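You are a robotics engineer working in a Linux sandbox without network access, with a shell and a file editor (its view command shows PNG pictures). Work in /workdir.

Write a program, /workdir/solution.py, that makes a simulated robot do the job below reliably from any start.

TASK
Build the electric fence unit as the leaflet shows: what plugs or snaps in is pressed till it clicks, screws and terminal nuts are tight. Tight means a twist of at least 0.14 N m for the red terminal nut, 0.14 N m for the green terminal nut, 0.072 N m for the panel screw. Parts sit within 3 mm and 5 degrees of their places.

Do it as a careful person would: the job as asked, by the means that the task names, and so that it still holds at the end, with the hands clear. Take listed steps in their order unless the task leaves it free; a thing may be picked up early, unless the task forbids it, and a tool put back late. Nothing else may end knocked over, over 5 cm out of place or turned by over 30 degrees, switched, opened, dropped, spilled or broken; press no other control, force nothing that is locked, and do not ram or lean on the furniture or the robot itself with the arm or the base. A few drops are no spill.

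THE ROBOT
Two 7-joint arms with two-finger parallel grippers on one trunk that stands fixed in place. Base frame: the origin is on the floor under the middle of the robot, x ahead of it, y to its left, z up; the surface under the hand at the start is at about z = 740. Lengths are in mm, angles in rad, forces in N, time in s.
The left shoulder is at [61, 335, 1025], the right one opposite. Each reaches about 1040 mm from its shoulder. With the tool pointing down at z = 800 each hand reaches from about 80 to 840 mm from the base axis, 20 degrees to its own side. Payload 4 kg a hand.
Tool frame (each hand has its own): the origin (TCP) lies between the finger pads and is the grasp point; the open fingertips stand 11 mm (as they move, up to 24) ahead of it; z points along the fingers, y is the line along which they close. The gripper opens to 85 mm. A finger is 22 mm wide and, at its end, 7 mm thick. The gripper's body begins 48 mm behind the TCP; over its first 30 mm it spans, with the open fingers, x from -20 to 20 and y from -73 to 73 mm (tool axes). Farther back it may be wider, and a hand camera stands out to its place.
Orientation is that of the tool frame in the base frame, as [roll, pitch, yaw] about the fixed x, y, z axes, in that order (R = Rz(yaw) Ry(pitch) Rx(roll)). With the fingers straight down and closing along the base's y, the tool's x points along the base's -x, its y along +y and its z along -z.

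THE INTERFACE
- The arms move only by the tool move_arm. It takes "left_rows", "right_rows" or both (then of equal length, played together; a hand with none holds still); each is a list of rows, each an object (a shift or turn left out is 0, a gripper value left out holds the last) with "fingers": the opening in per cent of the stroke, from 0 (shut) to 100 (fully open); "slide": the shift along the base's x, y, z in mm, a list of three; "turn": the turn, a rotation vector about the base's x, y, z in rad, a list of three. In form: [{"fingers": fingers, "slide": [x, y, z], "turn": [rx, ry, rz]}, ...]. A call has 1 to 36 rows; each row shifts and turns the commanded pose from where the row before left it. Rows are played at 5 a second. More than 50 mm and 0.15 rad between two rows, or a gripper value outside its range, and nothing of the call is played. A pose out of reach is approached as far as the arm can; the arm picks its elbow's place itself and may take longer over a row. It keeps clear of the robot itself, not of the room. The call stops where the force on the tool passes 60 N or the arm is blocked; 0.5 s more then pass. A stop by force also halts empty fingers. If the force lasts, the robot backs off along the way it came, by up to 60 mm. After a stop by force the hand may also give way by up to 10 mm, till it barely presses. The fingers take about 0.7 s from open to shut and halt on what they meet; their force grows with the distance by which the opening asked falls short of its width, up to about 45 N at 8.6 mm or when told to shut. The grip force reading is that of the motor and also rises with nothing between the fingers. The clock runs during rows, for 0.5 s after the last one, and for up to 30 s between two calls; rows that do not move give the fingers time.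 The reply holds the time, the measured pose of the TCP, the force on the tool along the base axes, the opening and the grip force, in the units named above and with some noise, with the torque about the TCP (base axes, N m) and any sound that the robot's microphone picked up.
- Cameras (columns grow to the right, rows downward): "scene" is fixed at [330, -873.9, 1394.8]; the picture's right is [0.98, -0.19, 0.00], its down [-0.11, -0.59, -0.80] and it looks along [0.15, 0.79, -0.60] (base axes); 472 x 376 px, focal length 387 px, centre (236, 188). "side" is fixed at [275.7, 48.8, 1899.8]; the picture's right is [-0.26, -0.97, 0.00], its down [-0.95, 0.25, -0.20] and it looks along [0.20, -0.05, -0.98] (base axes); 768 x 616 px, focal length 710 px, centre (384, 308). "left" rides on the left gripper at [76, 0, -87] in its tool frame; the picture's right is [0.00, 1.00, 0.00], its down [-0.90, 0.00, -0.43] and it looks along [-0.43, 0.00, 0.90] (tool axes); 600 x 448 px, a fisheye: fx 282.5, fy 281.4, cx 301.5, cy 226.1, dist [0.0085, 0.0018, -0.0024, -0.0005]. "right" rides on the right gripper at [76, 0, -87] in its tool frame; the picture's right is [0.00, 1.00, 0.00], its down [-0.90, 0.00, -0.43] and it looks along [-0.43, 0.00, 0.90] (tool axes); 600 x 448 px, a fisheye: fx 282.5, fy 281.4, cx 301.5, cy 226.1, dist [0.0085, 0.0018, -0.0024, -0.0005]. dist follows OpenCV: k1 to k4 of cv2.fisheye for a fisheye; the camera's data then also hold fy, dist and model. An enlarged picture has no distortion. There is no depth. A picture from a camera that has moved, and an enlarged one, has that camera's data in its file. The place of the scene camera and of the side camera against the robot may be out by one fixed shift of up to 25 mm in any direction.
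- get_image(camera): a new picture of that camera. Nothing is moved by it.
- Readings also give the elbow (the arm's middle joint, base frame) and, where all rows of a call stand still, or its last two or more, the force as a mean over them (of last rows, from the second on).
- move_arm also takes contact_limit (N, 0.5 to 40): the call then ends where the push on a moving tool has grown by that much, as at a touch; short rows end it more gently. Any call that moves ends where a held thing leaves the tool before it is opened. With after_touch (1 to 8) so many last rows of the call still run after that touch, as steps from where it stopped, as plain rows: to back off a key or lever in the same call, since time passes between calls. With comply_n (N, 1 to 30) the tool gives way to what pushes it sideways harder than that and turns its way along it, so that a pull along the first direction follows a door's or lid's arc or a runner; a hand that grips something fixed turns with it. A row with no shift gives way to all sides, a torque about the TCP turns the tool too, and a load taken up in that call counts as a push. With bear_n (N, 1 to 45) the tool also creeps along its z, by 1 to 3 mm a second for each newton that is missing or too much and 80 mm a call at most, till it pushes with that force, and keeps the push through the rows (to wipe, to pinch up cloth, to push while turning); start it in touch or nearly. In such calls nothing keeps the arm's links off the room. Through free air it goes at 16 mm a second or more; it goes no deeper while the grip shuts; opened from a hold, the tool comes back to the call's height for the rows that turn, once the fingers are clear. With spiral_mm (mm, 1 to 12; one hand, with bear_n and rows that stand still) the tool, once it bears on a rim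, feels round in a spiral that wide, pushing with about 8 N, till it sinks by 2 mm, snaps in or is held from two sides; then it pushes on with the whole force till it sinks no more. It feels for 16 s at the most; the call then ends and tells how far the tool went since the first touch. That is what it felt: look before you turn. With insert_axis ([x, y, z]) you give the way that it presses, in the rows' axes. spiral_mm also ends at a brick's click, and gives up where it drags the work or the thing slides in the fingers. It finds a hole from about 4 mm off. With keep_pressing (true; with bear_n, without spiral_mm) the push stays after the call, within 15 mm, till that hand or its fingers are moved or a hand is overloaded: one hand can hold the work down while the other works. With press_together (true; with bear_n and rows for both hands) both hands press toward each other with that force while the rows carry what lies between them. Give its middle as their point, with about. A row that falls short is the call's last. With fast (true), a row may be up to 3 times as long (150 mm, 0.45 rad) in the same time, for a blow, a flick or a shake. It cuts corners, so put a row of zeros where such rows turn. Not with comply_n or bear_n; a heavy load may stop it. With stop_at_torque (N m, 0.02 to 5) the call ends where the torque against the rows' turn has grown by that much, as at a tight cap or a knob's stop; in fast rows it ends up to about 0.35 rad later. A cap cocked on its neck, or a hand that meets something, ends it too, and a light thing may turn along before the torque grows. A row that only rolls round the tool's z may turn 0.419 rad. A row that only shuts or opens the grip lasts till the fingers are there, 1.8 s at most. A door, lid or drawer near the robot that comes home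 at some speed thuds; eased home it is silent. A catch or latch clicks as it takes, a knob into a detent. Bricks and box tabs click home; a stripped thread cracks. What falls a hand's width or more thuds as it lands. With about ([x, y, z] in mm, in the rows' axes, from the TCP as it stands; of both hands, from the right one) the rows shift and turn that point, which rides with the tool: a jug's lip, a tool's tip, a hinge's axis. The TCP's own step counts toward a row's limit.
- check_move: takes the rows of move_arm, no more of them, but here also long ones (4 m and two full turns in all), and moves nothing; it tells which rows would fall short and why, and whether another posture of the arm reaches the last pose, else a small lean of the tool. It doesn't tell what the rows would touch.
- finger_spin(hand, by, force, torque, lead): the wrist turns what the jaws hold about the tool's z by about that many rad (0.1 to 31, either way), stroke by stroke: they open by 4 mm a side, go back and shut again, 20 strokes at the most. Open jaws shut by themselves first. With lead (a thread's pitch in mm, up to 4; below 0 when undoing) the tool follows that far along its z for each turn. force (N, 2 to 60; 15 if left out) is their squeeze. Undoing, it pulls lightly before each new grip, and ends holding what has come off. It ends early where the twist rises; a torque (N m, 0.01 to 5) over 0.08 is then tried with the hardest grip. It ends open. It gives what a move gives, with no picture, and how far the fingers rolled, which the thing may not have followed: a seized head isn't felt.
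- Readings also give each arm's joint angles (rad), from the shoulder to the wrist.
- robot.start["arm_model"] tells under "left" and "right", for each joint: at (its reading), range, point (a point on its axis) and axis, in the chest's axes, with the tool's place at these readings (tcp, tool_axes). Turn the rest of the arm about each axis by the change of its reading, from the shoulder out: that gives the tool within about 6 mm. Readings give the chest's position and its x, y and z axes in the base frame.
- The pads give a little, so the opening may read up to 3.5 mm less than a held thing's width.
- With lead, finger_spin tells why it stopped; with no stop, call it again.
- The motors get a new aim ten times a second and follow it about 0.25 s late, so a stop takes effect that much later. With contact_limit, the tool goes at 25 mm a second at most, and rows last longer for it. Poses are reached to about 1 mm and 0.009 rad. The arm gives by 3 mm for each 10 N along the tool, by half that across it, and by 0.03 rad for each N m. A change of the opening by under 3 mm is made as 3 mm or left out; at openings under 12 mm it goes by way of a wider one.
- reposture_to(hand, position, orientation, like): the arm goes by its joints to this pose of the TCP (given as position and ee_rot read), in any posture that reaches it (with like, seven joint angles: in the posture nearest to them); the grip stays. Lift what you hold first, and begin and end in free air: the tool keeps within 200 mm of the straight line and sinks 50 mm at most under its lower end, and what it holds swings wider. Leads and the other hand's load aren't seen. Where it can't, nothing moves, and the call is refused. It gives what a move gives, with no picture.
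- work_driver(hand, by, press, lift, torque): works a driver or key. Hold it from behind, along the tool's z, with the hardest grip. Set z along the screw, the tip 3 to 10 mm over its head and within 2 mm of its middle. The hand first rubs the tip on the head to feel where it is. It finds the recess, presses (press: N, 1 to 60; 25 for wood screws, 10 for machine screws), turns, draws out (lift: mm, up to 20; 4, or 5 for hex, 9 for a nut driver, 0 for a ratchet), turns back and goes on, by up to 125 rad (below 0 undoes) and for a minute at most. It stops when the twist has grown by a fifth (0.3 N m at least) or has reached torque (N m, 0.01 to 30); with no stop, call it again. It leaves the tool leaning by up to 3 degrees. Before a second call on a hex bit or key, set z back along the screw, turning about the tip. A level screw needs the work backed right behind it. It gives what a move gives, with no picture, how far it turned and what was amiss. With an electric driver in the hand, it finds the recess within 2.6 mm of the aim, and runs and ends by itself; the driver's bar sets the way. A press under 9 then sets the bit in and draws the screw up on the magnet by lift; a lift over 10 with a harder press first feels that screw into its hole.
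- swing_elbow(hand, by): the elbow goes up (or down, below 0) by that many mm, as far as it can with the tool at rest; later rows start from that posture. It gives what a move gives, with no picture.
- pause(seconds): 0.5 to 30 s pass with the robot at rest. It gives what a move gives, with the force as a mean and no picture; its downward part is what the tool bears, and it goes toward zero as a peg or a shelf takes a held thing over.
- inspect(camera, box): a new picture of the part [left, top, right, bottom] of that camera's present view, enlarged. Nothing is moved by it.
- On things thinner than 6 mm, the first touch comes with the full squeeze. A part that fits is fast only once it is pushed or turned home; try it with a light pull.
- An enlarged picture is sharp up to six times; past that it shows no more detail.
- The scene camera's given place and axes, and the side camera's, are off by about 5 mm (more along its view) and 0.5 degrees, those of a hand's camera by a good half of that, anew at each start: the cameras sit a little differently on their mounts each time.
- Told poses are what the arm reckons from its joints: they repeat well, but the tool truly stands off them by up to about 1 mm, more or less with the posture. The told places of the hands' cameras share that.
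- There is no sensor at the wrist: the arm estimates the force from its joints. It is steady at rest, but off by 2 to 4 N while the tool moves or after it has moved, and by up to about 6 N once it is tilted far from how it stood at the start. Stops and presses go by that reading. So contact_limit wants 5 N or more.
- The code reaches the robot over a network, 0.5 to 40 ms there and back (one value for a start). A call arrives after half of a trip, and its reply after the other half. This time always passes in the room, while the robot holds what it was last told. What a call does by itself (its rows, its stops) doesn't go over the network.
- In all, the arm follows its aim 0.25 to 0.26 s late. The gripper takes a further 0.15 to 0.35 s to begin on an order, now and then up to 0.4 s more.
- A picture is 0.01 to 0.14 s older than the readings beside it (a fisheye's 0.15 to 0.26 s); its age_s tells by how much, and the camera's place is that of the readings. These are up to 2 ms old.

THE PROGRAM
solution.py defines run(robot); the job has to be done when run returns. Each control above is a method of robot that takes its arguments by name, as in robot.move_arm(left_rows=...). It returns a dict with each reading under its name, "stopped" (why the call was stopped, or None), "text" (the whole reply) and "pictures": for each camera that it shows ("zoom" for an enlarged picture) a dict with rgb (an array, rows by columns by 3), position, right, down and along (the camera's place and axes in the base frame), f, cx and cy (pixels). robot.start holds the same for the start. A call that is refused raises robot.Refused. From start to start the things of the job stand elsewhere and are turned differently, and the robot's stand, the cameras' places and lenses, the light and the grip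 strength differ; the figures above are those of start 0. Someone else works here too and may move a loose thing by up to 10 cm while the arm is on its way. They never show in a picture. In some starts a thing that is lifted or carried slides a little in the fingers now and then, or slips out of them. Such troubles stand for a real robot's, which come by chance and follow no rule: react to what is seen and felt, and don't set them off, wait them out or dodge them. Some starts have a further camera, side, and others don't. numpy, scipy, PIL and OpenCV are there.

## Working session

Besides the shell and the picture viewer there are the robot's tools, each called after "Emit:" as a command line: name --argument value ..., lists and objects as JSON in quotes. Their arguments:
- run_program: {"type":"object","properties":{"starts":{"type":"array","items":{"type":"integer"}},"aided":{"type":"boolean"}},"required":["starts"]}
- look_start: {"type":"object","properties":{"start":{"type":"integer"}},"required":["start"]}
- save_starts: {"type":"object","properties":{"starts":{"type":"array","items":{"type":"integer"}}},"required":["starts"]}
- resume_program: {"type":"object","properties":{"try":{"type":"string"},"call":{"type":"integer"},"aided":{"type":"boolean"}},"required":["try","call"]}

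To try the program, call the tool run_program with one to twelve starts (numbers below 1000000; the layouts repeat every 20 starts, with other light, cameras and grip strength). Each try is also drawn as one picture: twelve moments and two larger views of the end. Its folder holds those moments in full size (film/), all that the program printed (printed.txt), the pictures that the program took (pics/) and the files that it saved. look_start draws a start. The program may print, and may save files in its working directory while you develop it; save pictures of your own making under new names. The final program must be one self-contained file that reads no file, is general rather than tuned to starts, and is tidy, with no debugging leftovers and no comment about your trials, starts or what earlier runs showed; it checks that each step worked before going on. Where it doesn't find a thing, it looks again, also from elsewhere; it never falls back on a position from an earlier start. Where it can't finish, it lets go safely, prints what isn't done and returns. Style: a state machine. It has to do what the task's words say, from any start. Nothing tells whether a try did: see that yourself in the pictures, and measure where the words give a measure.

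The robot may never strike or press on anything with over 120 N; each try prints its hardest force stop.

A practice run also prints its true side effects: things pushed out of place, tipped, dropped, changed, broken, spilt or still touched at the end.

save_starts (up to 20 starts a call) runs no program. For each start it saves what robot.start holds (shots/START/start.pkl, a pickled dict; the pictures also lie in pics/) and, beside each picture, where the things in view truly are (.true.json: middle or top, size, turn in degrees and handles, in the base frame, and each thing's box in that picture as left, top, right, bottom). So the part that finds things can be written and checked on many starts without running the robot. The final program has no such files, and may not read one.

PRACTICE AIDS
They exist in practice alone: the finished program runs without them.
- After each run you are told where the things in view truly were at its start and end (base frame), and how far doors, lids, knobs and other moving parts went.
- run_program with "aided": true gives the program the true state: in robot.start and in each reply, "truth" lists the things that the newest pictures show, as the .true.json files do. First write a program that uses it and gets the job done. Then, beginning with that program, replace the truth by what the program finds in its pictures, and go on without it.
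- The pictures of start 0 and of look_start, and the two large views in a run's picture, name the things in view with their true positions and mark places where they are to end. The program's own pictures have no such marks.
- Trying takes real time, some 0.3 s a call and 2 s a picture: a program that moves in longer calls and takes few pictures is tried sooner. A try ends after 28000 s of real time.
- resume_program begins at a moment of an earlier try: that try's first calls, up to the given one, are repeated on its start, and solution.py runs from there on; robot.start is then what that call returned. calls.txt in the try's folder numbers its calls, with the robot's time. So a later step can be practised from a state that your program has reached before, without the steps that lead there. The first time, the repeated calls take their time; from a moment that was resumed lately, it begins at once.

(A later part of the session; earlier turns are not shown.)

```bash
cd /workdir && cat src/s30* src/s40*
```

```text
# ----------------------------------------------------------------------------
# Pictures, and fitting models to their edges
# ----------------------------------------------------------------------------

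EDGE_NOISE = 1.5
TABLE_RGB = np.array([119, 150, 135], np.float32) / 255
# Ranges of hue, saturation and value, once the picture is balanced on the table's green.
COLOURS = {
    "table": [(128, 175, 0.125, 0.29, 0.2, 9)],
    "wood": [(15, 52, 0.17, 0.58, 0.15, 9)],
    "red": [(-25, 16, 0.33, 1, 0.15, 9)],
    "orange": [(16, 38, 0.57, 1, 0.35, 9), (16, 38, 0.4, 1, 1.0, 9)],
    "amber": [(33, 52, 0.58, 1, 0.4, 9)],
    "gold": [(30, 60, 0.4, 1, 0.3, 9)],
    "yellow": [(43, 66, 0.48, 1, 0.4, 9)],
    "green": [(75, 148, 0.28, 1, 0.2, 9), (75, 134, 0.17, 1, 0.2, 9)],
    "blue": [(200, 235, 0.4, 1, 0.2, 9)],
    "black": [(-60, 300, 0, 0.16, 0, 0.46), (-60, 300, 0, 0.5, 0, 0.22)],
    "grey": [(-60, 300, 0, 0.125, 0.42, 9)],
    "white": [(-60, 300, 0, 0.125, 0.3, 9)],
    "metal": [(-60, 300, 0, 0.135, 0, 9)],
}
COLOUR_BITS = {name: 1 << k for k, name in enumerate(COLOURS)}
COLOUR_BITS["ground"] = COLOUR_BITS["table"] | COLOUR_BITS["wood"]


def table_colour(rgb):
    """The table's colour in a picture, or None where too little of it shows."""
    pixels = rgb[::4, ::4].reshape(1, -1, 3).astype(np.float32) / 255
    hue, saturation, value = cv2.cvtColor(pixels, cv2.COLOR_RGB2HSV)[0].T
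    green = (hue > 95) & (hue < 185) & (saturation > 0.115) & (saturation < 0.34) & (value > 0.15)
    return np.median(pixels[0, green], 0) if green.mean() > 0.15 else None


class Lens:
    """A camera's projection. Pixel places are array indices."""

    def __init__(self, picture):
        self.f = np.array([picture["f"], picture.get("fy", picture["f"])], float)
        self.centre = np.array([picture["cx"], picture["cy"]], float) - 0.5
        self.dist = picture.get("dist")
        self.size = np.array(picture["rgb"].shape[1::-1])

    def bend(self, angle):
        k, a2 = self.dist, angle * angle
        return angle * (1 + a2 * (k[0] + a2 * (k[1] + a2 * (k[2] + a2 * k[3]))))

    def project(self, p):
        if self.dist is None:
            return self.centre + self.f * p[..., :2] / np.maximum(p[..., 2:], 1e-3)
        r = np.linalg.norm(p[..., :2], axis=-1, keepdims=True) + 1e-9
        return self.centre + self.f * p[..., :2] / r * self.bend(np.arctan2(r, p[..., 2:]))

    def ray(self, uv):
        m = (np.asarray(uv, float) - self.centre) / self.f
        if self.dist is None:
            return unit(np.concatenate([m, np.ones_like(m[..., :1])], -1))
        r = np.linalg.norm(m, axis=-1, keepdims=True) + 1e-9
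        angle = r
        for _ in range(3):
            angle = angle + r - self.bend(angle)
        return np.concatenate([m / r * np.sin(angle), np.cos(angle)], -1)

    def shows(self, uv, border=3):
        inside = ((uv >= border) & (uv <= self.size - 1 - border)).all(-1)
        if self.dist is not None:
            inside &= np.linalg.norm((uv - self.centre) / self.f, axis=-1) < 1.03
        return inside


class Image:
    """A picture's pixels, and which of the colours each one has, as bits."""

    def __init__(self, rgb, table_rgb):
        self.rgb, self.table_rgb = np.asarray(rgb, np.uint8), table_rgb
        balanced = cv2.GaussianBlur(self.rgb.astype(np.float32), (0, 0), 0.7) * (TABLE_RGB / table_rgb / 255)
        hue, saturation, value = cv2.split(cv2.cvtColor(balanced, cv2.COLOR_RGB2HSV))
        hsv = cv2.merge([(hue + 60) % 360 - 60, saturation, value])
        self.colours = np.zeros(hue.shape, np.uint16)
        for name, ranges in COLOURS.items():
            self.colours[np.any([cv2.inRange(hsv, r[::2], r[1::2]) for r in ranges], 0)] |= COLOUR_BITS[name]

    @functools.lru_cache(7)
    def slopes(self, blur):
        """The gradients of the three channels, along the columns and the rows."""
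        soft = cv2.GaussianBlur(16 * np.sqrt(self.rgb.astype(np.float32) + 12), (0, 0), blur)
        return [cv2.Sobel(soft, cv2.CV_32F, dx, 1 - dx, ksize=1) / 2 for dx in (1, 0)]


class View:
    """A picture, the poses of its camera and of the tool, and the (model, pose) pairs that stand in its way."""

    def __init__(self, picture, camera, blockers=(), table_rgb=TABLE_RGB, tool=None):
        self.lens = Lens(picture)
        self.image = Image(picture["rgb"], table_rgb)
        self.camera, self.tool = camera, tool
        self.blockers = list(blockers)

    @property
    def eye(self):
        return self.camera[:3, 3]

    def project(self, points):
        return self.lens.project((points - self.eye) @ self.camera[:3, :3])

    def ray(self, uv):
        return self.lens.ray(uv) @ self.camera[:3, :3].T

    def on_level(self, uv, z):
        way = self.ray(uv)
        return self.eye + way * (z - self.eye[2]) / np.minimum(way[..., 2:], -1e-3)

    def mm_per_pixel(self, point):
        depth = (point - self.eye) @ self.camera[:3, 2] if self.lens.dist is None else np.linalg.norm(point - self.eye)
        return max(depth, 1.0) / self.lens.f[0]

    def open_to(self, points, margin=1.0):
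        """Which points are in the picture with no blocker before them."""
        free = self.lens.shows(self.project(points))
        for model, T in self.blockers:
            back = inverse(T)
            free[free] = ~model.hides(carry(back, self.eye), carry(back, points[free]), margin)
        return free

    def behind(self, blockers):
        """This view with more things in its way."""
        other = copy.copy(self)
        other.blockers = self.blockers + list(blockers)
        return other

    def mask(self, colour):
        """Which pixels have this colour."""
        return self.image.colours & COLOUR_BITS[colour] > 0

    def index(self, uv):
        column, row = np.moveaxis(np.clip(np.round(uv), 0, self.lens.size - 1).astype(int), -1, 0)
        return row, column

    def has_colour(self, colour, uv):
        return self.image.colours[self.index(uv)] & COLOUR_BITS[colour] > 0

    def contrast(self, uv, normals, blur):
        """How strongly the colour changes across lines with these normals, as the height of a step."""
        gx, gy = (sample(g, uv) for g in self.image.slopes(blur))
        across = gx * normals[..., :1] + gy * normals[..., 1:]
        along = gy * normals[..., :1] - gx * normals[..., 1:]
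        return 2.5 * blur * np.maximum(np.linalg.norm(across, axis=-1) - np.linalg.norm(along, axis=-1), 0)


def sample(image, uv):
    """Bilinear samples of an image at an array of pixel places of any shape."""
    flat = np.asarray(uv, np.float32).reshape(-1, 2)
    grid = np.zeros((len(flat) // 512 + 1, 512, 2), np.float32)
    grid.reshape(-1, 2)[:len(flat)] = flat
    got = cv2.remap(image, grid, None, cv2.INTER_LINEAR, borderMode=cv2.BORDER_REPLICATE)
    return got.reshape(-1, *image.shape[2:])[:len(flat)].reshape(*uv.shape[:-1], *image.shape[2:])


class Outline:
    """The edge points of a model that a view should show, and where it does show them."""

    def __init__(self, view, model, T, pixels=5.0, margin=1.0):
        self.view = view
        self.scale = view.mm_per_pixel(carry(T, model.middle))
        points, ways, trust = model.seen_edges(carry(inverse(T), view.eye), pixels * self.scale)
        free = view.open_to(carry(T, points), margin)
        self.points, ways, self.trust = points[free], ways[free], trust[free]
        self.uv = view.project(carry(T, self.points))
        tangent = unit(view.project(carry(T, self.points + 0.1 * ways)) - self.uv)
        self.normals = np.stack([-tangent[:, 1], tangent[:, 0]], 1)
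        self.expected = len(self.points)

    def snap(self, reach):
        """Moves each point to the best edge within `reach` pixels; drops those that have none."""
        steps = np.arange(-reach - 1, reach + 1.01, 0.5)
        places = self.uv[:, None] + steps[:, None] * self.normals[:, None]
        c = self.view.contrast(places, self.normals[:, None], 1.0)
        left, mid, right = c[:, :-2], c[:, 1:-1], c[:, 2:]
        worth = np.where((mid >= left) & (mid > right) & (mid > 5), np.sqrt(np.minimum(mid, 60)), 0)
        worth = worth * np.exp(-0.5 * (steps[1:-1] / (0.7 * reach)) ** 2)
        rows, best = np.arange(len(c)), worth.argmax(1)
        left, mid, right = left[rows, best], mid[rows, best], right[rows, best]
        offset = steps[best + 1] + 0.25 * (left - right) / np.minimum(left - 2 * mid + right, -1e-6)
        keep = worth[rows, best] > 0
        self.uv = (self.uv + offset[:, None] * self.normals)[keep]
        self.points, self.normals = self.points[keep], self.normals[keep]
        self.weights = np.minimum(mid[keep] / 25, 1)
        return self

    def misses(self, T, camera=None):
        """Distances in pixels from the model's edges at pose T to the edges found."""
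        camera = self.view.camera if camera is None else camera
        uv = self.view.lens.project(carry(inverse(camera) @ T, self.points))
        return ((uv - self.uv) * self.normals).sum(1)


def robust_fit(misses, weights, x, spread, scale, rounds=4):
    """Least squares that ignores outliers; x has a prior of mean 0 and the given spread."""
    spread = np.maximum(np.asarray(spread, float), 1e-6)
    for _ in range(rounds):
        r = misses(x)
        J = np.stack([(misses(x + 1e-4 * e) - r) / 1e-4 for e in np.eye(len(x))], 1)
        w = weights / (1 + (r / scale) ** 2) ** 2 / EDGE_NOISE ** 2
        information = J.T @ (w[:, None] * J) + np.diag(spread ** -2)
        x = x - np.linalg.solve(information, J.T @ (w * r) + x / spread ** 2)
    return x


def moved(T, centre, axes, shift, turn):
    """T, turned about a centre and shifted, both in the given axes (columns)."""
    return shifted(turned_about(T, centre, axes @ turn), axes @ shift)


def search_pose(views, model, T, span, axes=LEVEL, beam=10):
    """The pose that lays most of the model's edges on the views' edges. `span` is how far from T it
    may lie along the three axes, and how far it may be turned about the third."""
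    outlines = [o for o in (Outline(v, model, T) for v in views) if o.expected]
    if not outlines:
        return T
    centre = carry(T, model.middle)
    radius = np.linalg.norm(model.high - model.low) / 2
    span = np.array(span, float) * (1, 1, 1, radius)
    pixel = min(o.scale for o in outlines)
    step = max(span.max() / 4, pixel)
    moves = np.array(list(itertools.product(*(np.arange(-n, n + 1) for n in np.round(span / step))))) * step
    nearby = np.array(list(itertools.product(*((-1, 0, 1) if s else (0,) for s in span))))
    while True:
        cos, sin = np.cos(moves[:, 3:] / radius), np.sin(moves[:, 3:] / radius)
        scores = []
        for o in outlines:
            blur = 2.0 ** max(round(math.log2(0.6 * step / o.scale)), 0)
            some = slice(None, None, int(max(blur / 2, o.expected / 250, 1)))
            x, y, z = ((carry(T, o.points[some]) - centre) @ axes).T
            points = moves[:, None, :3] + np.stack([cos * x - sin * y, sin * x + cos * y, z + 0 * cos], -1)
            contrast = o.view.contrast(o.view.project(centre + points @ axes.T), o.normals[some], blur)
            scores.append(np.average(contrast / (contrast + 15), 1, o.trust[some]))
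        best = moves[np.argsort(-np.average(scores, 0, [o.expected for o in outlines]))[:beam]]
        if step <= 1.2 * pixel:
            return moved(T, centre, axes, best[0, :3], UP * best[0, 3] / radius)
        step /= 2
        moves = np.unique((best[:, None] + step * nearby).reshape(-1, 4).round(6), axis=0)


def fit_pose(views, model, T, spread, reach_mm=1.5, axes=LEVEL):
    """Moves a model to the edges in the views. `spread` is how far it may shift along the axes and turn
    about them. Gives the pose, and the share of the model's visible edges that is found there."""
    x, centre = np.zeros(6), carry(T, model.middle)

    def at(x):
        return moved(T, centre, axes, x[:3], x[3:])

    scales = np.array([v.mm_per_pixel(centre) for v in views])
    reach_mm = max(reach_mm, 3 * scales.min())
    while True:
        reaches = np.maximum(reach_mm / scales, 2)
        outlines = [Outline(v, model, at(x)).snap(round(reach)) for v, reach in zip(views, reaches)]
        weights, counts = np.concatenate([o.weights for o in outlines]), [len(o.weights) for o in outlines]
        if len(weights) < 8:
            return T, 0.0

        def misses(x):
            return np.concatenate([o.misses(at(x)) for o in outlines])

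        x = robust_fit(misses, weights, x, spread, np.repeat(reaches / 2, counts), 3)
        if reaches.max() <= 2:
            near = np.abs(misses(x)) < np.repeat(np.maximum(1.2, 0.3 / scales), counts)
            return at(x), near.sum() / sum(o.expected for o in outlines)
        reach_mm *= 0.6
# ----------------------------------------------------------------------------
# The arms
# ----------------------------------------------------------------------------

POINTING_DOWN = pose(turn=(0, math.pi, 0))
WRIST_LENGTH = 309.5
UPPER_ARM, FOREARM = 420.6, 315.0
REACH = (262.0, 724.0)
STROKE = 85.0
CAMERA_PITCH = 0.445
NOMINAL_MOUNT = np.array([[0, -math.cos(CAMERA_PITCH), -math.sin(CAMERA_PITCH), 76.0],
                          [1, 0, 0, 0],
                          [0, -math.sin(CAMERA_PITCH), math.cos(CAMERA_PITCH), -87.5],
                          [0, 0, 0, 1]])
CLEAR_VIEW = (158, 4, 442, 288)


class Setback(Exception):
    """Something did not go as it should; the message says what."""


def tool_pose(position, yaw=0.0, lean=(0, 0, 0)):
    """The tool pointing down, turned by yaw (0: camera towards the robot), then leant."""
    return pose(position, lean) @ pose(turn=(0, 0, yaw)) @ POINTING_DOWN


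def yaw_and_lean(T):
    """Inverse of tool_pose for the tool's orientation."""
    axis = np.array([T[1, 2], -T[0, 2], 0])
    lean = unit(axis) * math.atan2(np.linalg.norm(axis), -T[2, 2])
    return yaw_of(pose(turn=-lean) @ T @ POINTING_DOWN), lean


class Hand:
    """One arm with its gripper and camera: its last readings, and moves to absolute poses."""

    def __init__(self, robot, name):
        self.robot, self.name = robot, name
        self.side = 1 if name == "left" else -1
        self.shoulder = np.array(robot.start["chest position"]) + robot.start["arm_model"][name]["point"][1]
        self.fisheye = Lens(robot.get_image(camera=name)["pictures"][name])
        self.mount = NOMINAL_MOUNT
        self.table_rgb = TABLE_RGB
        self.clicks = 0
        self.read(robot.start)

    def read(self, reply):
        self.reply = reply
        self.pose = pose(reply[self.name + "_position"], Rotation.from_euler("xyz", reply[self.name + "_ee_rot"]).as_rotvec())
        self.force = np.array(reply[self.name + "_force"], float)
        self.opening = float(reply[self.name + "_grip_width"])
        self.elbow = np.array(reply[self.name + "_elbow"], float)
        forearm = self.position - WRIST_LENGTH * self.pose[:3, 2] - self.elbow
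        wound = math.atan2(forearm[1], forearm[0]) + self.side * (math.pi - reply[self.name + "_joint angles"][6])
        self.yaw = wound + wrap(yaw_and_lean(self.pose)[0] - wound)
        self.clicks += any(word in str(reply.get("heard")) for word in ("snap", "click"))
        #D trace(self, reply)
        return reply

    @property
    def position(self):
        return self.pose[:3, 3].copy()

    def stretch(self, T):
        """Distance from the shoulder to the wrist when the tool is at T."""
        return float(np.linalg.norm(T[:3, 3] - WRIST_LENGTH * T[:3, 2] - self.shoulder))

    def bearing(self, position):
        return math.atan2(position[1] - self.shoulder[1], position[0] - self.shoulder[0])

    def twist(self, T):
        """How far the last joint is from the middle of its range when the tool is at T."""
        return wrap(yaw_and_lean(T)[0] - self.bearing(T[:3, 3] - WRIST_LENGTH * T[:3, 2]) - math.pi)

    def winding(self, T):
        """T's yaw, counted so that the wrist stays within its range."""
        return self.bearing(T[:3, 3] - WRIST_LENGTH * T[:3, 2]) + self.side * math.pi + self.twist(T)

    def can_take(self, T):
        """Whether the arm, with its elbow up, can hold the tool at T."""
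        wrist = T[:3, 3] - WRIST_LENGTH * T[:3, 2] - self.shoulder
        length = np.linalg.norm(wrist)
        if not REACH[0] - 1 < length < REACH[1] + 1:
            return False
        slope = math.asin(wrist[2] / length) - math.acos((FOREARM ** 2 + length ** 2 - UPPER_ARM ** 2) / (2 * FOREARM * length))
        forearm = math.cos(slope) * unit(wrist * (1, 1, 0)) + math.sin(slope) * UP
        return forearm @ T[:3, 2] > math.cos(1.9) and abs(self.twist(T)) < 2.85

    def within_reach(self, T, pivot=None, reach=REACH):
        """T, leant about a pivot (or its TCP) as far as it takes to bring the wrist within reach."""
        limit = np.clip(self.stretch(T), *reach)
        way = np.sign(self.stretch(T) - limit)
        if way == 0:
            return T
        pivot = T[:3, 3] if pivot is None else pivot
        axis = way * np.cross(unit((pivot - self.shoulder) * (1, 1, 0)), UP)
        low, high = 0.0, 1.0
        for _ in range(11):
            middle = (low + high) / 2
            beyond = way * (self.stretch(turned_about(T, pivot, middle * axis)) - limit) > 0
            low, high = (middle, high) if beyond else (low, middle)
        return turned_about(T, pivot, high * axis)

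    def path(self, start, goal, start_yaw=None, goal_yaw=None, step=45.0):
        """Poses along a straight line, with the yaw and the lean changing evenly; the shortest turn by default."""
        (yaw0, lean0), (yaw1, lean1) = yaw_and_lean(start), yaw_and_lean(goal)
        yaw0, yaw1 = (yaw0, yaw0 + wrap(yaw1 - yaw0)) if start_yaw is None else (start_yaw, goal_yaw)
        shift = goal[:3, 3] - start[:3, 3]
        stretches = (*REACH, self.stretch(start), self.stretch(goal))
        reach = (min(stretches) - 0.5, max(stretches) + 0.5)
        count = max(1, math.ceil(max(np.linalg.norm(shift) / step, abs(yaw1 - yaw0) / 0.135, np.linalg.norm(lean1 - lean0) / 0.135)))
        while True:
            poses = [self.within_reach(tool_pose(start[:3, 3] + s * shift, yaw0 + s * (yaw1 - yaw0), lean0 + s * (lean1 - lean0)),
                                       reach=reach) for s in np.arange(1, count + 1) / count]
            if max(np.linalg.norm(turn_between(a, b)) for a, b in zip([start] + poses, poses)) < 0.147:
                return poses
            count += 1 + count // 6

    def rows(self, poses):
        chain = [self.pose, *poses]
        return [{"slide": (b - a)[:3, 3].tolist(), "turn": turn_between(a, b).tolist()} for a, b in zip(chain, chain[1:])]

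    def can_follow(self, poses):
        some = poses[::-1][::len(poses) // 36 + 1][::-1]
        return "fall short" not in self.robot.check_move(**{self.name + "_rows": self.rows(some)})["text"]

    def play(self, poses, opening=None, rest=0, **options):
        """Plays one row for each pose, then `rest` still rows. True where nothing cut them short."""
        rows = self.rows(poses) + [{"slide": [0, 0, 0]} for _ in range(rest)]
        if opening is not None:
            rows[0]["fingers"] = float(np.clip(100 * opening / STROKE, 0, 100))
        for first in range(0, len(rows), 36):
            reply = self.read(self.robot.move_arm(**{self.name + "_rows": rows[first:first + 36]}, **options))
            if reply["stopped"] or "out of reach" in reply["text"]:
                return False
        return True

    def go(self, poses, opening=None, **options):
        """Plays poses that must all be reached."""
        if not self.play(poses, opening, **options):
            raise Setback(f"the {self.name} hand was stopped: {self.reply['stopped'] or 'out of reach'}")

    def column(self, T, start, end, step):
        """Poses straight over T, from one height of the TCP (left out) to another."""
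        heights = np.linspace(start, end, math.ceil(abs(end - start) / step) + 1)[1:]
        reach = (min(REACH[0], self.stretch(T)) - 3, max(REACH[1], self.stretch(T)) + 3)
        return [self.within_reach(shifted(T, (z - T[2, 3]) * UP), reach=reach) for z in heights]

    def rise(self, by, step=20.0):
        self.go(self.column(self.pose, self.position[2], self.position[2] + by, step))

    def descend(self, goal, slow=0.0, limit=9.0):
        """Goes straight down to a pose, gently over the last `slow` mm. False where it touches something first."""
        top = self.position[2]
        near = min(goal[2, 3] + slow, top)
        poses = self.column(goal, top, near, 5.0) + self.column(goal, near, goal[2, 3], 1.5)
        return top < goal[2, 3] + 0.5 or self.play(poses, contact_limit=limit)

    def fly(self, goal, relief, opening=None, load=None):
        """Goes to a pose, or as near over it as is clear of the things on the table; first up, if need be.
        `load` are points of what the hand holds, in the tool's frame."""
        widths = {round(self.opening), round(self.opening if opening is None else opening)}
        points = np.vstack([gripper_points(width)[0][::2] for width in widths] + ([] if load is None else [load]))

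        def raised(T, level):
            return self.within_reach(shifted(T, max(level - T[2, 3], 0) * UP))

        def across(start, level, step):
            end = raised(goal, level)
            return self.path(start, end, self.yaw, self.winding(end), step)

        level = min(self.position[2], goal[2, 3])
        while level < TABLE + 400:
            start = raised(self.pose, level)
            lack = 10 + max(relief.over(carry(T, points), 12) for T in [start, *across(start, level, 15)])
            if lack <= 0:
                break
            level += max(lack, 5)
        if level > self.position[2] + 1:
            self.rise(level - self.position[2], 30)
        self.go(across(self.pose, level, 45 if load is None else 30), opening, rest=2)

    def press(self, force, **options):
        """Pushes straight down with this force."""
        self.play([], rest=6, bear_n=force, insert_axis=[0, 0, -1], **options)

    def spin(self, **options):
        return self.read(self.robot.finger_spin(hand=self.name, **options))

    def raise_elbow(self):
        self.read(self.robot.swing_elbow(hand=self.name, by=300))

    def trim(self, goal):
        """Brings the tool exactly over a pose nearby. The arm leaves out tiny steps, so it goes by a detour."""
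        goal = self.within_reach(shifted(goal, max(self.position[2] - goal[2, 3], 0) * UP), reach=(REACH[0] - 3, REACH[1] + 3))
        for _ in range(3):
            miss, turn = goal[:3, 3] - self.position, np.linalg.norm(turn_between(self.pose, goal))
            if np.linalg.norm(miss[:2]) < 0.4 and abs(miss[2]) < 1.0 and turn < 0.25 * DEG:
                return
            detour = turned_about(goal, goal[:3, 3], UP * (1.2 * DEG if turn > 0.15 * DEG else 0))
            self.go(self.path(self.pose, shifted(detour, (0, 1.5, 3)), step=15) + [goal], rest=2)

    def grip(self, opening):
        self.play([], opening, rest=1)
        return self.opening

    def look(self, points=None, blockers=(), box=None):
        """A picture; enlarged to a box, or to just hold `points`, if given. The arm must be at rest."""
        if points is not None:
            uv = self.fisheye.project(carry(inverse(self.pose @ self.mount), points))
            low, high = (np.clip(bound, 40, self.fisheye.size - 40) for bound in (uv.min(0), uv.max(0)))
            half = np.maximum((high - low) / 2, 40)
            box = (*np.maximum((low + high) / 2 - half, 0), *np.minimum((low + high) / 2 + half, self.fisheye.size))
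        if box is None:
            picture = self.robot.get_image(camera=self.name)["pictures"][self.name]
        else:
            picture = self.robot.inspect(camera=self.name, box=[int(v) for v in box])["pictures"]["zoom"]
        axes = np.stack([picture["right"], picture["down"], picture["along"]], 1)
        tool = pose(self.position, Rotation.from_matrix(axes @ NOMINAL_MOUNT[:3, :3].T).as_rotvec())
        table_rgb = table_colour(np.asarray(picture["rgb"]))
        self.table_rgb = self.table_rgb if table_rgb is None else table_rgb
        fingers = (gripper_model(round(self.opening), False), tool)
        return View(picture, tool @ self.mount, [*blockers, fingers], self.table_rgb, tool)

    def look_at(self, model, T, border, blockers=()):
        """An enlarged picture of a model at a pose, with a border round it."""
        corners = itertools.product(*zip(model.low - (border, border, 0), model.high + (border, border, 0)))
        return self.look(carry(T, list(corners)), blockers)

    def viewpoint(self, target, distance, twist=0.0, lean=(0, 0, 0), aside=0.16):
        """The tool's pose from which the camera has `target` in the middle of its clear view."""
        T = tool_pose((0, 0, 0), self.bearing(target) + math.pi + twist, lean)
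        sight = carry(T, NOMINAL_MOUNT[:3, 3] + distance * unit((-aside, 0, 1)))
        return self.within_reach(shifted(T, target - sight), np.asarray(target, float), (REACH[0] + 20, REACH[1] - 10))
```

```bash
cd /workdir && cat src/s50* src/s60*
```

```text
# ----------------------------------------------------------------------------
# Finding things in pictures
# ----------------------------------------------------------------------------

def render(view, model, T, samples=22):
    """A grid of pixel places round a model, and the solid that each one shows (-1 for none)."""
    uv = view.project(carry(T, model.corners))
    step = (uv.max(0) - uv.min(0)).max() / samples
    grid = np.stack(np.meshgrid(*(np.arange(a - 3.5 * step, b + 4 * step, step) for a, b in zip(uv.min(0), uv.max(0)))), -1)
    back = inverse(T)
    depth, solid = model.cast(carry(back, view.eye), view.ray(grid.reshape(-1, 2)) @ back[:3, :3].T)
    return grid, np.where(np.isfinite(depth), solid, -1).reshape(grid.shape[:2])


def agreement(view, model, grid, solid):
    """0 to 1: how far a rendered model has its colours in the picture, with bare ground round it."""
    matches, weights = [], []
    colours = np.array([s.colour for s in model.solids] + ["any"])[solid]
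    for colour in set(colours.ravel()) - {"any"}:
        matches.append(view.has_colour(colour, grid[colours == colour]).mean())
        weights.append(math.sqrt((colours == colour).sum()))
    inside = (solid >= 0).astype(np.uint8)
    ring = grid[cv2.dilate(inside, np.ones((7, 7))) > cv2.dilate(inside, np.ones((3, 3)))]
    alike = np.any([view.has_colour(colour, ring) for colour in set(colours.ravel()) - {"any"}], 0)
    apart = np.where(view.has_colour("ground", ring), 1, 0.5 * ~alike).mean()
    return np.average(matches, weights=weights) * (0.2 + 0.8 * apart) if matches else 0.0


def clear_views(views, model, T, most=3):
    """The views that show the model best: unhidden, near and from above."""
    corners = carry(T, model.corners[::max(len(model.corners) // 24, 1)])
    centre = carry(T, model.middle)
    rated = [(view.open_to(corners).mean(), view) for view in views]
    best = max([share for share, _ in rated] + [0.5])
    shown = [view for share, view in rated if share >= best - 0.15]
    return sorted(shown, key=lambda view: view.mm_per_pixel(centre) / unit(view.eye - centre)[2])[:most]


def examine(views, kind, T, slack=4.0):
    """Fits a part that lies about at T. Gives its pose and a score from 0 to 1."""
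    views = clear_views(views, kind.model, T)
    if not views:
        return T, 0.0
    spin = 0.2 if len(kind.yaws(T, 1)) > 1 else 0
    tilt = 0.004 if lean_of(T) < 0.03 or len(views) < 2 else 0.02
    T = search_pose(views, kind.model, T, (slack, slack, 0, spin))
    T, share = fit_pose(views, kind.model, T, (3, 3, 0.7, tilt, tilt, spin), 1.0)
    colour = np.mean([agreement(view, kind.model, *render(view, kind.model, T)) for view in views])
    return T, colour * math.sqrt(share)


def blobs(view):
    """The separate things on the ground, and again without what is white: for each its middle and its pixels."""
    for mask in (~view.mask("ground"), ~(view.mask("ground") | view.mask("white"))):
        mask = cv2.morphologyEx(mask.astype(np.uint8), cv2.MORPH_OPEN, np.ones((3, 3)))
        mask = cv2.morphologyEx(mask, cv2.MORPH_CLOSE, np.ones((3, 3)))
        count, labels, stats, middles = cv2.connectedComponentsWithStats(mask)
        for k in range(1, count):
            x, y, width, height, area = stats[k]
            if area >= 20 and view.lens.shows(np.array([(x, y), (x + width, y + height)]), 1).all():
                yield middles[k], np.argwhere(labels[y:y + height, x:x + width] == k)[:, ::-1] + (x, y)


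def guess_poses(view, kind, middle, rest):
    """(score, pose) for each turn of a part that rests in a given way, as it would explain a blob; the best first."""
    guesses = []
    for yaw in kind.yaws(rest, math.pi / 8):
        T = flat_pose(0, 0, 0, yaw) @ rest
        centre = carry(T, kind.model.middle)
        T = shifted(T, view.on_level(middle, centre[2]) - centre)
        grid, solid = render(view, kind.model, T, 14)
        off = middle - grid[solid >= 0].mean(0)
        guesses.append((agreement(view, kind.model, grid + off, solid),
                        shifted(T, view.on_level(middle + off, centre[2]) - view.on_level(middle, centre[2]))))
    return sorted(guesses, key=lambda guess: -guess[0])


def settle(views, kind, T):
    """Tries all the ways in which a part that is about at T may rest. Gives the pose that accounts for
    the most edges, and its score."""
    grid, solid = render(views[0], kind.model, T)
    best = (0.0, T, 0.0)
    for rest in kind.rests:
        for _, guess in guess_poses(views[0], kind, grid[solid >= 0].mean(0), rest)[:4]:
            found, score = examine(views, kind, guess, 6.0)
            edges = sum(Outline(view, kind.model, found).expected for view in views)
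            hovering = abs(carry(found, kind.model.corners)[:, 2].min() - carry(rest, kind.model.corners)[:, 2].min())
            worth = score * edges ** 0.25 * math.exp(-max(hovering - 1.5, 0) / 5)
            #D note('    rest', round(lean_of(rest) / DEG), 'score', round(score, 2), 'edges', edges, 'z', round(hovering, 1), 'worth', round(worth, 2))
            best = max(best, (worth, found, score), key=lambda fit: fit[0])
    return best[1:]


def sightings(views, kinds, fallen):
    """(score, kind, pose) for all that looks like one of the kinds, standing, or also fallen over."""
    leads = []
    for view in views:
        for middle, pixels in blobs(view):
            place = view.on_level(middle, TABLE + 15)
            area = len(pixels) * view.mm_per_pixel(place) ** 2
            for kind in kinds:
                small, medium, large = np.sort(kind.size)
                if 0.3 * small * medium < area < 2.4 * medium * large:
                    if np.any([view.has_colour(colour, pixels) for colour in kind.colours], 0).mean() > 0.5:
                        leads.append((view.ray(middle)[2], place, view, kind, middle))
    found, tried = [], []
    for _, place, view, kind, middle in sorted(leads, key=lambda lead: lead[0]):
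        earlier = [score for other, at, score in tried if other is kind and np.linalg.norm(at - place) < 20]
        if len(earlier) >= 5 or max(earlier, default=0) > 0.65:
            continue
        score, T = max((guess_poses(view, kind, middle, rest)[0] for rest in kind.rests[:None if fallen else 1]),
                       key=lambda guess: guess[0])
        if score > 0.4:
            T, score = examine(views, kind, T)
            found.append((score, kind, T))
        tried.append((kind, place, score))
    return found


def white_rectangles(views, size, z, most=4):
    """Poses, on the table, of the places that look like a white rectangle of this size at height z."""
    cell = 4.0
    points = np.stack(np.meshgrid(np.arange(100, 1100, cell), np.arange(-800, 800, cell), [z], indexing="ij"), -1)[:, :, 0]
    white, seen = np.zeros((2, *points.shape[:2]), np.float32)
    for view in views:
        shown = view.open_to(points.reshape(-1, 3)).reshape(seen.shape)
        white[shown] += view.has_colour("metal", view.project(points[shown])) - 0.5
        seen += shown
    white /= np.maximum(seen, 1)
    a, b = np.meshgrid(*[np.arange(-45, 46) * cell] * 2, indexing="ij")
    yaws = np.arange(0, math.pi, math.pi / 24)
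    response = []
    for yaw in yaws:
        out = np.maximum(np.abs(a * math.cos(yaw) + b * math.sin(yaw)) - size[0] / 2,
                         np.abs(b * math.cos(yaw) - a * math.sin(yaw)) - size[1] / 2)
        inner, outer = out < 0, (out >= 0) & (out < 24)
        response.append(cv2.filter2D(white, -1, inner / inner.sum() - outer / outer.sum()))
    response = np.array(response)
    for _ in range(most):
        k, i, j = np.unravel_index(response.argmax(), response.shape)
        yield flat_pose(*points[i, j, :2], TABLE, yaws[k])
        response[:, max(i - 15, 0):i + 15, max(j - 15, 0):j + 15] = -1


def find_white_box(views, model, size, z):
    """The pose of the housing or the panel, and the share of its edges that shows there."""
    best = (None, 0.0)
    for guess in white_rectangles(views, size, TABLE + z):
        for T in (guess, guess @ flat_pose(0, 0, 0, math.pi)):
            chosen = clear_views(views, model, T)
            if chosen:
                T = search_pose(chosen, model, T, (20, 20, 0, 0.15))
                best = max(best, fit_pose(chosen, model, T, (4, 4, 4, 0.01, 0.01, 0.02), 3.0), key=lambda fit: fit[1])
    return best


def calibrate(views, housing):
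    """The housing's pose and the camera's mount that make one hand's views of the housing agree,
    and by how many mm the views still differ."""
    rim, mount = pose((0, 0, RIM)), NOMINAL_MOUNT
    for span in ((14, 14, 12, 0.05), (3, 3, 3, 0.01)):
        seen = []
        for view in views:
            view.camera = view.tool @ mount
            T = search_pose([view], HOUSING.model, housing, span)
            T, _ = fit_pose([view], HOUSING.model, T, (5, 5, 5, 0.02, 0.02, 0.02))
            seen.append(inverse(view.camera) @ T @ rim)

        def unpack(x):
            return flat_pose(x[0], x[1], TABLE + x[2], x[3]), NOMINAL_MOUNT @ pose(x[4:7], x[7:])

        def misses(x):
            T, mount = unpack(x)
            found = [view.tool @ mount @ one for view, one in zip(views, seen)]
            apart = [np.r_[(F - T @ rim)[:3, 3] / 0.4, turn_between(T, F) / 0.002] for F in found]
            return np.r_[np.ravel(apart), x[2] / 0.5, x[4:] / (2, 2, 4, 0.004, 0.004, 0.004)]

        fit = least_squares(misses, np.r_[housing[:2, 3], 0, yaw_of(housing), np.zeros(6)], loss="soft_l1", f_scale=2)
        housing, mount = unpack(fit.x)
    return housing, mount, 0.4 * np.abs(fit.fun[:-7].reshape(-1, 6)[:, :3]).max()


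def blade_evidence(view, T):
    """How much better a relay's blade fits a view's edges at pose T than a quarter turn from it."""
    view = view.behind([(RELAY_BODY, T)])
    totals = []
    for turn in (0, math.pi / 2):
        outline = Outline(view, RELAY_BLADE, T @ flat_pose(0, 0, 0, turn), 2.0, 0.5)
        places = outline.uv[:, None] + np.linspace(-0.4, 0.4, 5)[:, None] / outline.scale * outline.normals[:, None]
        contrast = view.contrast(places, outline.normals[:, None], 1.0).max(1)
        totals.append((contrast / (contrast + 10) - 0.3).sum() * 2 * outline.scale)
    return totals[0] - totals[1]


def fit_in_hand(view, kind, T):
    """The pose of a held part that is thought to be at T, and the share of its edges that shows there. Between
    the pads it can slide and swivel. One camera tells little of how far off a small part is, so that is weighed
    against where it was gripped, and where its weight would have drawn it."""
    model, pads = kind.model, view.tool[:3, [2, 0, 1]]
    fits = [fit_pose([view], model, search_pose([view], model, T, span, pads), (2, 2, 1, 0.02, 0.015, swivel), axes=pads)
            for span, swivel in (((1.5, 3, 1.5, 0), 0.02), ((10, 7, 0, 0.2), 0.05))]
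    found, share = fits[int(fits[1][1] > fits[0][1] + 0.07)]
    middle = carry(found, model.middle)
    blur = 0.2 * np.linalg.norm(middle - view.eye) / np.sort(kind.size)[1]
    farther = np.linspace(-8, 8, 161)[:, None] * unit(middle - view.eye)
    slide = middle + farther - carry(T, model.middle)
    aside, down = np.linalg.norm(slide[:, :2], axis=1), slide[:, 2]
    doubt = ((farther ** 2).sum(1) / blur ** 2 + np.minimum((aside / 0.9) ** 2, 7 + (aside / 4) ** 2)
             + np.minimum((down / 0.6) ** 2, 5 + (down / 5) ** 2))
    #D note('  in hand', slide[doubt.argmin()], 'raw', round(slide[80, 2], 1), turn_between(T, found) / DEG, round(fits[0][1], 2), round(fits[1][1], 2))
    return shifted(found, farther[doubt.argmin()]), share
# ----------------------------------------------------------------------------
# What stands where on the table
# ----------------------------------------------------------------------------

MAP_CORNER = np.array([0.0, -1000.0])
MAP_SHAPE = (1200, 2000)
CELL = 4
CELLS = MAP_CORNER + CELL * (np.moveaxis(np.indices((MAP_SHAPE[0] // CELL, MAP_SHAPE[1] // CELL)), 0, -1) + 0.5)


def fill_hull(image, places, value):
    """Fills the convex hull of some (column, row) places."""
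    corners = np.round(8 * np.clip(places, -4000, 4000)).astype(np.int32)
    cv2.fillConvexPoly(image, cv2.convexHull(corners), value, shift=3)


def read_view(view, placed):
    """For each pixel: down to which height over the table its line of sight is known to be free (255: none),
    and whether it shows something unknown."""
    ground = view.mask("ground")
    free, known = np.where(ground, 0, 255).astype(np.uint8), np.zeros(ground.shape, np.uint8)
    for model, T in placed + view.blockers:
        for solid in model.solids:
            corners = carry(T, solid.corners)
            if view.lens.shows(view.project(corners), -300).any():
                shape = np.zeros_like(known)
                fill_hull(shape, view.project(corners), 1)
                known |= shape
                shown = (shape > 0) if solid.colour == "any" else (shape > 0) & (view.mask(solid.colour) | ground)
                free[shown] = np.maximum(free[shown] % 255, int(np.clip(corners[:, 2].max() - TABLE, 0, 254)))
    return cv2.dilate(free, np.ones((3, 3))), (cv2.dilate(known, np.ones((7, 7))) == 0) & ~ground


def scan_ground(views, placed):
    """For each cell: whether it is on the green table, and how high something unknown may stand on it.
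    An unknown thing is what shows in the pictures, is none of the placed things, and that no view sees past."""
    readings = [(view, *read_view(view, placed)) for view in views]

    def votes(cells, z):
        points = np.column_stack([CELLS[cells], np.full(cells.sum(), z)])
        counts = np.zeros((len(points), 3), int)
        for view, free, strange in readings:
            uv = view.project(points)
            at = view.index(uv)
            counts += np.stack([view.has_colour("table", uv), free[at] < z - TABLE, strange[at]], 1) & view.lens.shows(uv)[:, None]
        maps = np.zeros((3, *cells.shape), int)
        maps[:, cells] = counts.T
        return maps

    green = (votes(np.ones(CELLS.shape[:2], bool), TABLE)[0] >= 2).astype(np.uint8)
    table = np.zeros_like(green)
    fill_hull(table, np.argwhere(cv2.morphologyEx(green, cv2.MORPH_OPEN, np.ones((5, 5))))[:, ::-1], 1)
    heights = np.full(table.shape, TABLE, np.float32)
    cells = cv2.dilate(cv2.erode(table, np.ones((7, 7))), np.ones((1, 101))) > 0
    for z in (4, 10, 16, 22, 28, 36, 46, 58, 70, 85, 100, 115):
        _, past, strange = votes(cells, TABLE + z)
        filled = (past == 0) & (strange >= 2)
        heights[filled] = TABLE + (1.1 * z + 4 if z < 115 else 300)
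        if z >= 22:
            cells = cv2.dilate(filled.astype(np.uint8), np.ones((3, 3))) > 0
    return table, np.minimum(heights, TABLE + standing_limit(heights > TABLE))


def standing_limit(footprints):
    """How high things with these footprints can stand: by their thickness, and leaning back from their fronts."""
    solid = ndimage.binary_fill_holes(ndimage.binary_closing(footprints, np.ones((3, 3))) | footprints)
    labels, count = ndimage.label(solid)
    thickness = np.r_[0, ndimage.maximum(ndimage.distance_transform_edt(solid), labels, np.arange(1, count + 1))]
    rows = np.arange(len(solid))[:, None]
    from_front = rows - np.maximum.accumulate(np.where(solid, 0, rows), 0)
    return np.minimum(20 + 2.5 * CELL * thickness[labels], 32 + 2 * CELL * from_front).astype(np.float32)


class Relief:
    """The height of all that stands on the table, for each square millimetre, in tenths of a millimetre."""

    def __init__(self, placed, unknown):
        heights = np.full(MAP_SHAPE, 10 * TABLE, np.int16)
        pieces = [carry(T, solid.corners) for model, T in placed for solid in model.solids]
        for corners in sorted(pieces, key=lambda corners: corners[:, 2].max()):
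            fill_hull(heights, (corners[:, :2] - MAP_CORNER)[:, ::-1], round(10 * corners[:, 2].max()))
        self.widened = {0: np.maximum(heights, (10 * unknown).astype(np.int16).repeat(CELL, 0).repeat(CELL, 1))}

    def over(self, points, margin):
        """How far the things within `margin` of some points stand over them, at the most."""
        if margin not in self.widened:
            disc = cv2.getStructuringElement(cv2.MORPH_ELLIPSE, (2 * margin + 1,) * 2)
            self.widened[margin] = cv2.dilate(self.widened[0], disc)
        i, j = np.clip(np.round(points[:, :2] - MAP_CORNER), 0, np.subtract(MAP_SHAPE, 1)).astype(int).T
        return float((self.widened[margin][i, j] / 10 - points[:, 2]).max())


class Part:
    """A part that lies loose. A relay looks the same at each quarter turn, till its blade is seen."""

    def __init__(self, kind, T):
        self.kind, self.pose = kind, T
        self.turn_known = kind is not RELAY


class Bench:
    """The housing, the parts that are fitted (in its frame), the loose parts and all the rest."""

    def __init__(self):
        self.housing = None
        self.fitted = [(HOUSING, np.eye(4))]
        self.loose = []
        self.rack = None
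        self.table = np.zeros(CELLS.shape[:2], np.uint8)
        self.unknown = np.full(CELLS.shape[:2], TABLE, np.float32)

    def seat_of(self, kind):
        return next(T for other, T in self.fitted if other is kind)

    def pose_of(self, kind):
        return self.housing @ self.seat_of(kind)

    def unit(self):
        """(model, pose) for the housing and all that is fitted to it."""
        return [] if self.housing is None else [(kind.model, self.housing @ T) for kind, T in self.fitted]

    def placed(self, without=None):
        """(model, pose) for all the known things."""
        loose = [(part.kind.model, part.pose) for part in self.loose if part is not without]
        return self.unit() + loose + ([] if self.rack is None else [(RACK, self.rack)])

    def around(self, point, without=None):
        """The known things that may hide what is at a point."""
        return [(model, T) for model, T in self.placed(without)
                if model.gap(carry(inverse(T), [point]))[0] < 100]

    def relief(self, without=None):
        return Relief(self.placed(without), self.unknown)

    def take_stock(self, views, wide_views, wanted):
        """Finds the loose parts in a survey's views; `wanted` lists a kind for each one that is to be fitted."""
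        views = [view.behind(self.unit()) for view in views]
        self.loose = []
        if PANEL in wanted:
            T, share = find_white_box(views, PANEL.model, (178, 248), PANEL_TOP)
            if share > 0.4:
                self.loose.append(Part(PANEL, T))
                views = [view.behind([(PANEL.model, T)]) for view in views]
        for score, kind, T in sightings(views, [kind for kind in dict.fromkeys(wanted) if kind is not PANEL]):
            middle = carry(T, kind.model.middle)
            taken = any(part.kind.model.gap(carry(inverse(part.pose), [middle]))[0] < 4 for part in self.loose)
            if score > 0.33 and not taken and sum(part.kind is kind for part in self.loose) < wanted.count(kind):
                self.loose.append(Part(kind, T))
                #D note('stock', kind.name, T[:3, 3], round(yaw_of(T) / DEG), round(score, 2))
                if kind is YELLOW_FUSE and T[2, 3] > TABLE + RACK_SLOT / 2:
                    self.rack = shifted(T, -RACK_SLOT * UP)
        self.table, self.unknown = scan_ground(views + wide_views, self.placed())

    def free_spots(self, relief, radius):
        """Places on the green table that have nothing within `radius` of them."""
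        clear = (relief.widened[0][::CELL, ::CELL] <= 10 * (TABLE + 1)) & (self.table > 0)
        room = CELL * cv2.distanceTransform(clear.astype(np.uint8), cv2.DIST_L2, 3)
        return CELLS[::5, ::5][room[::5, ::5] > radius]
```

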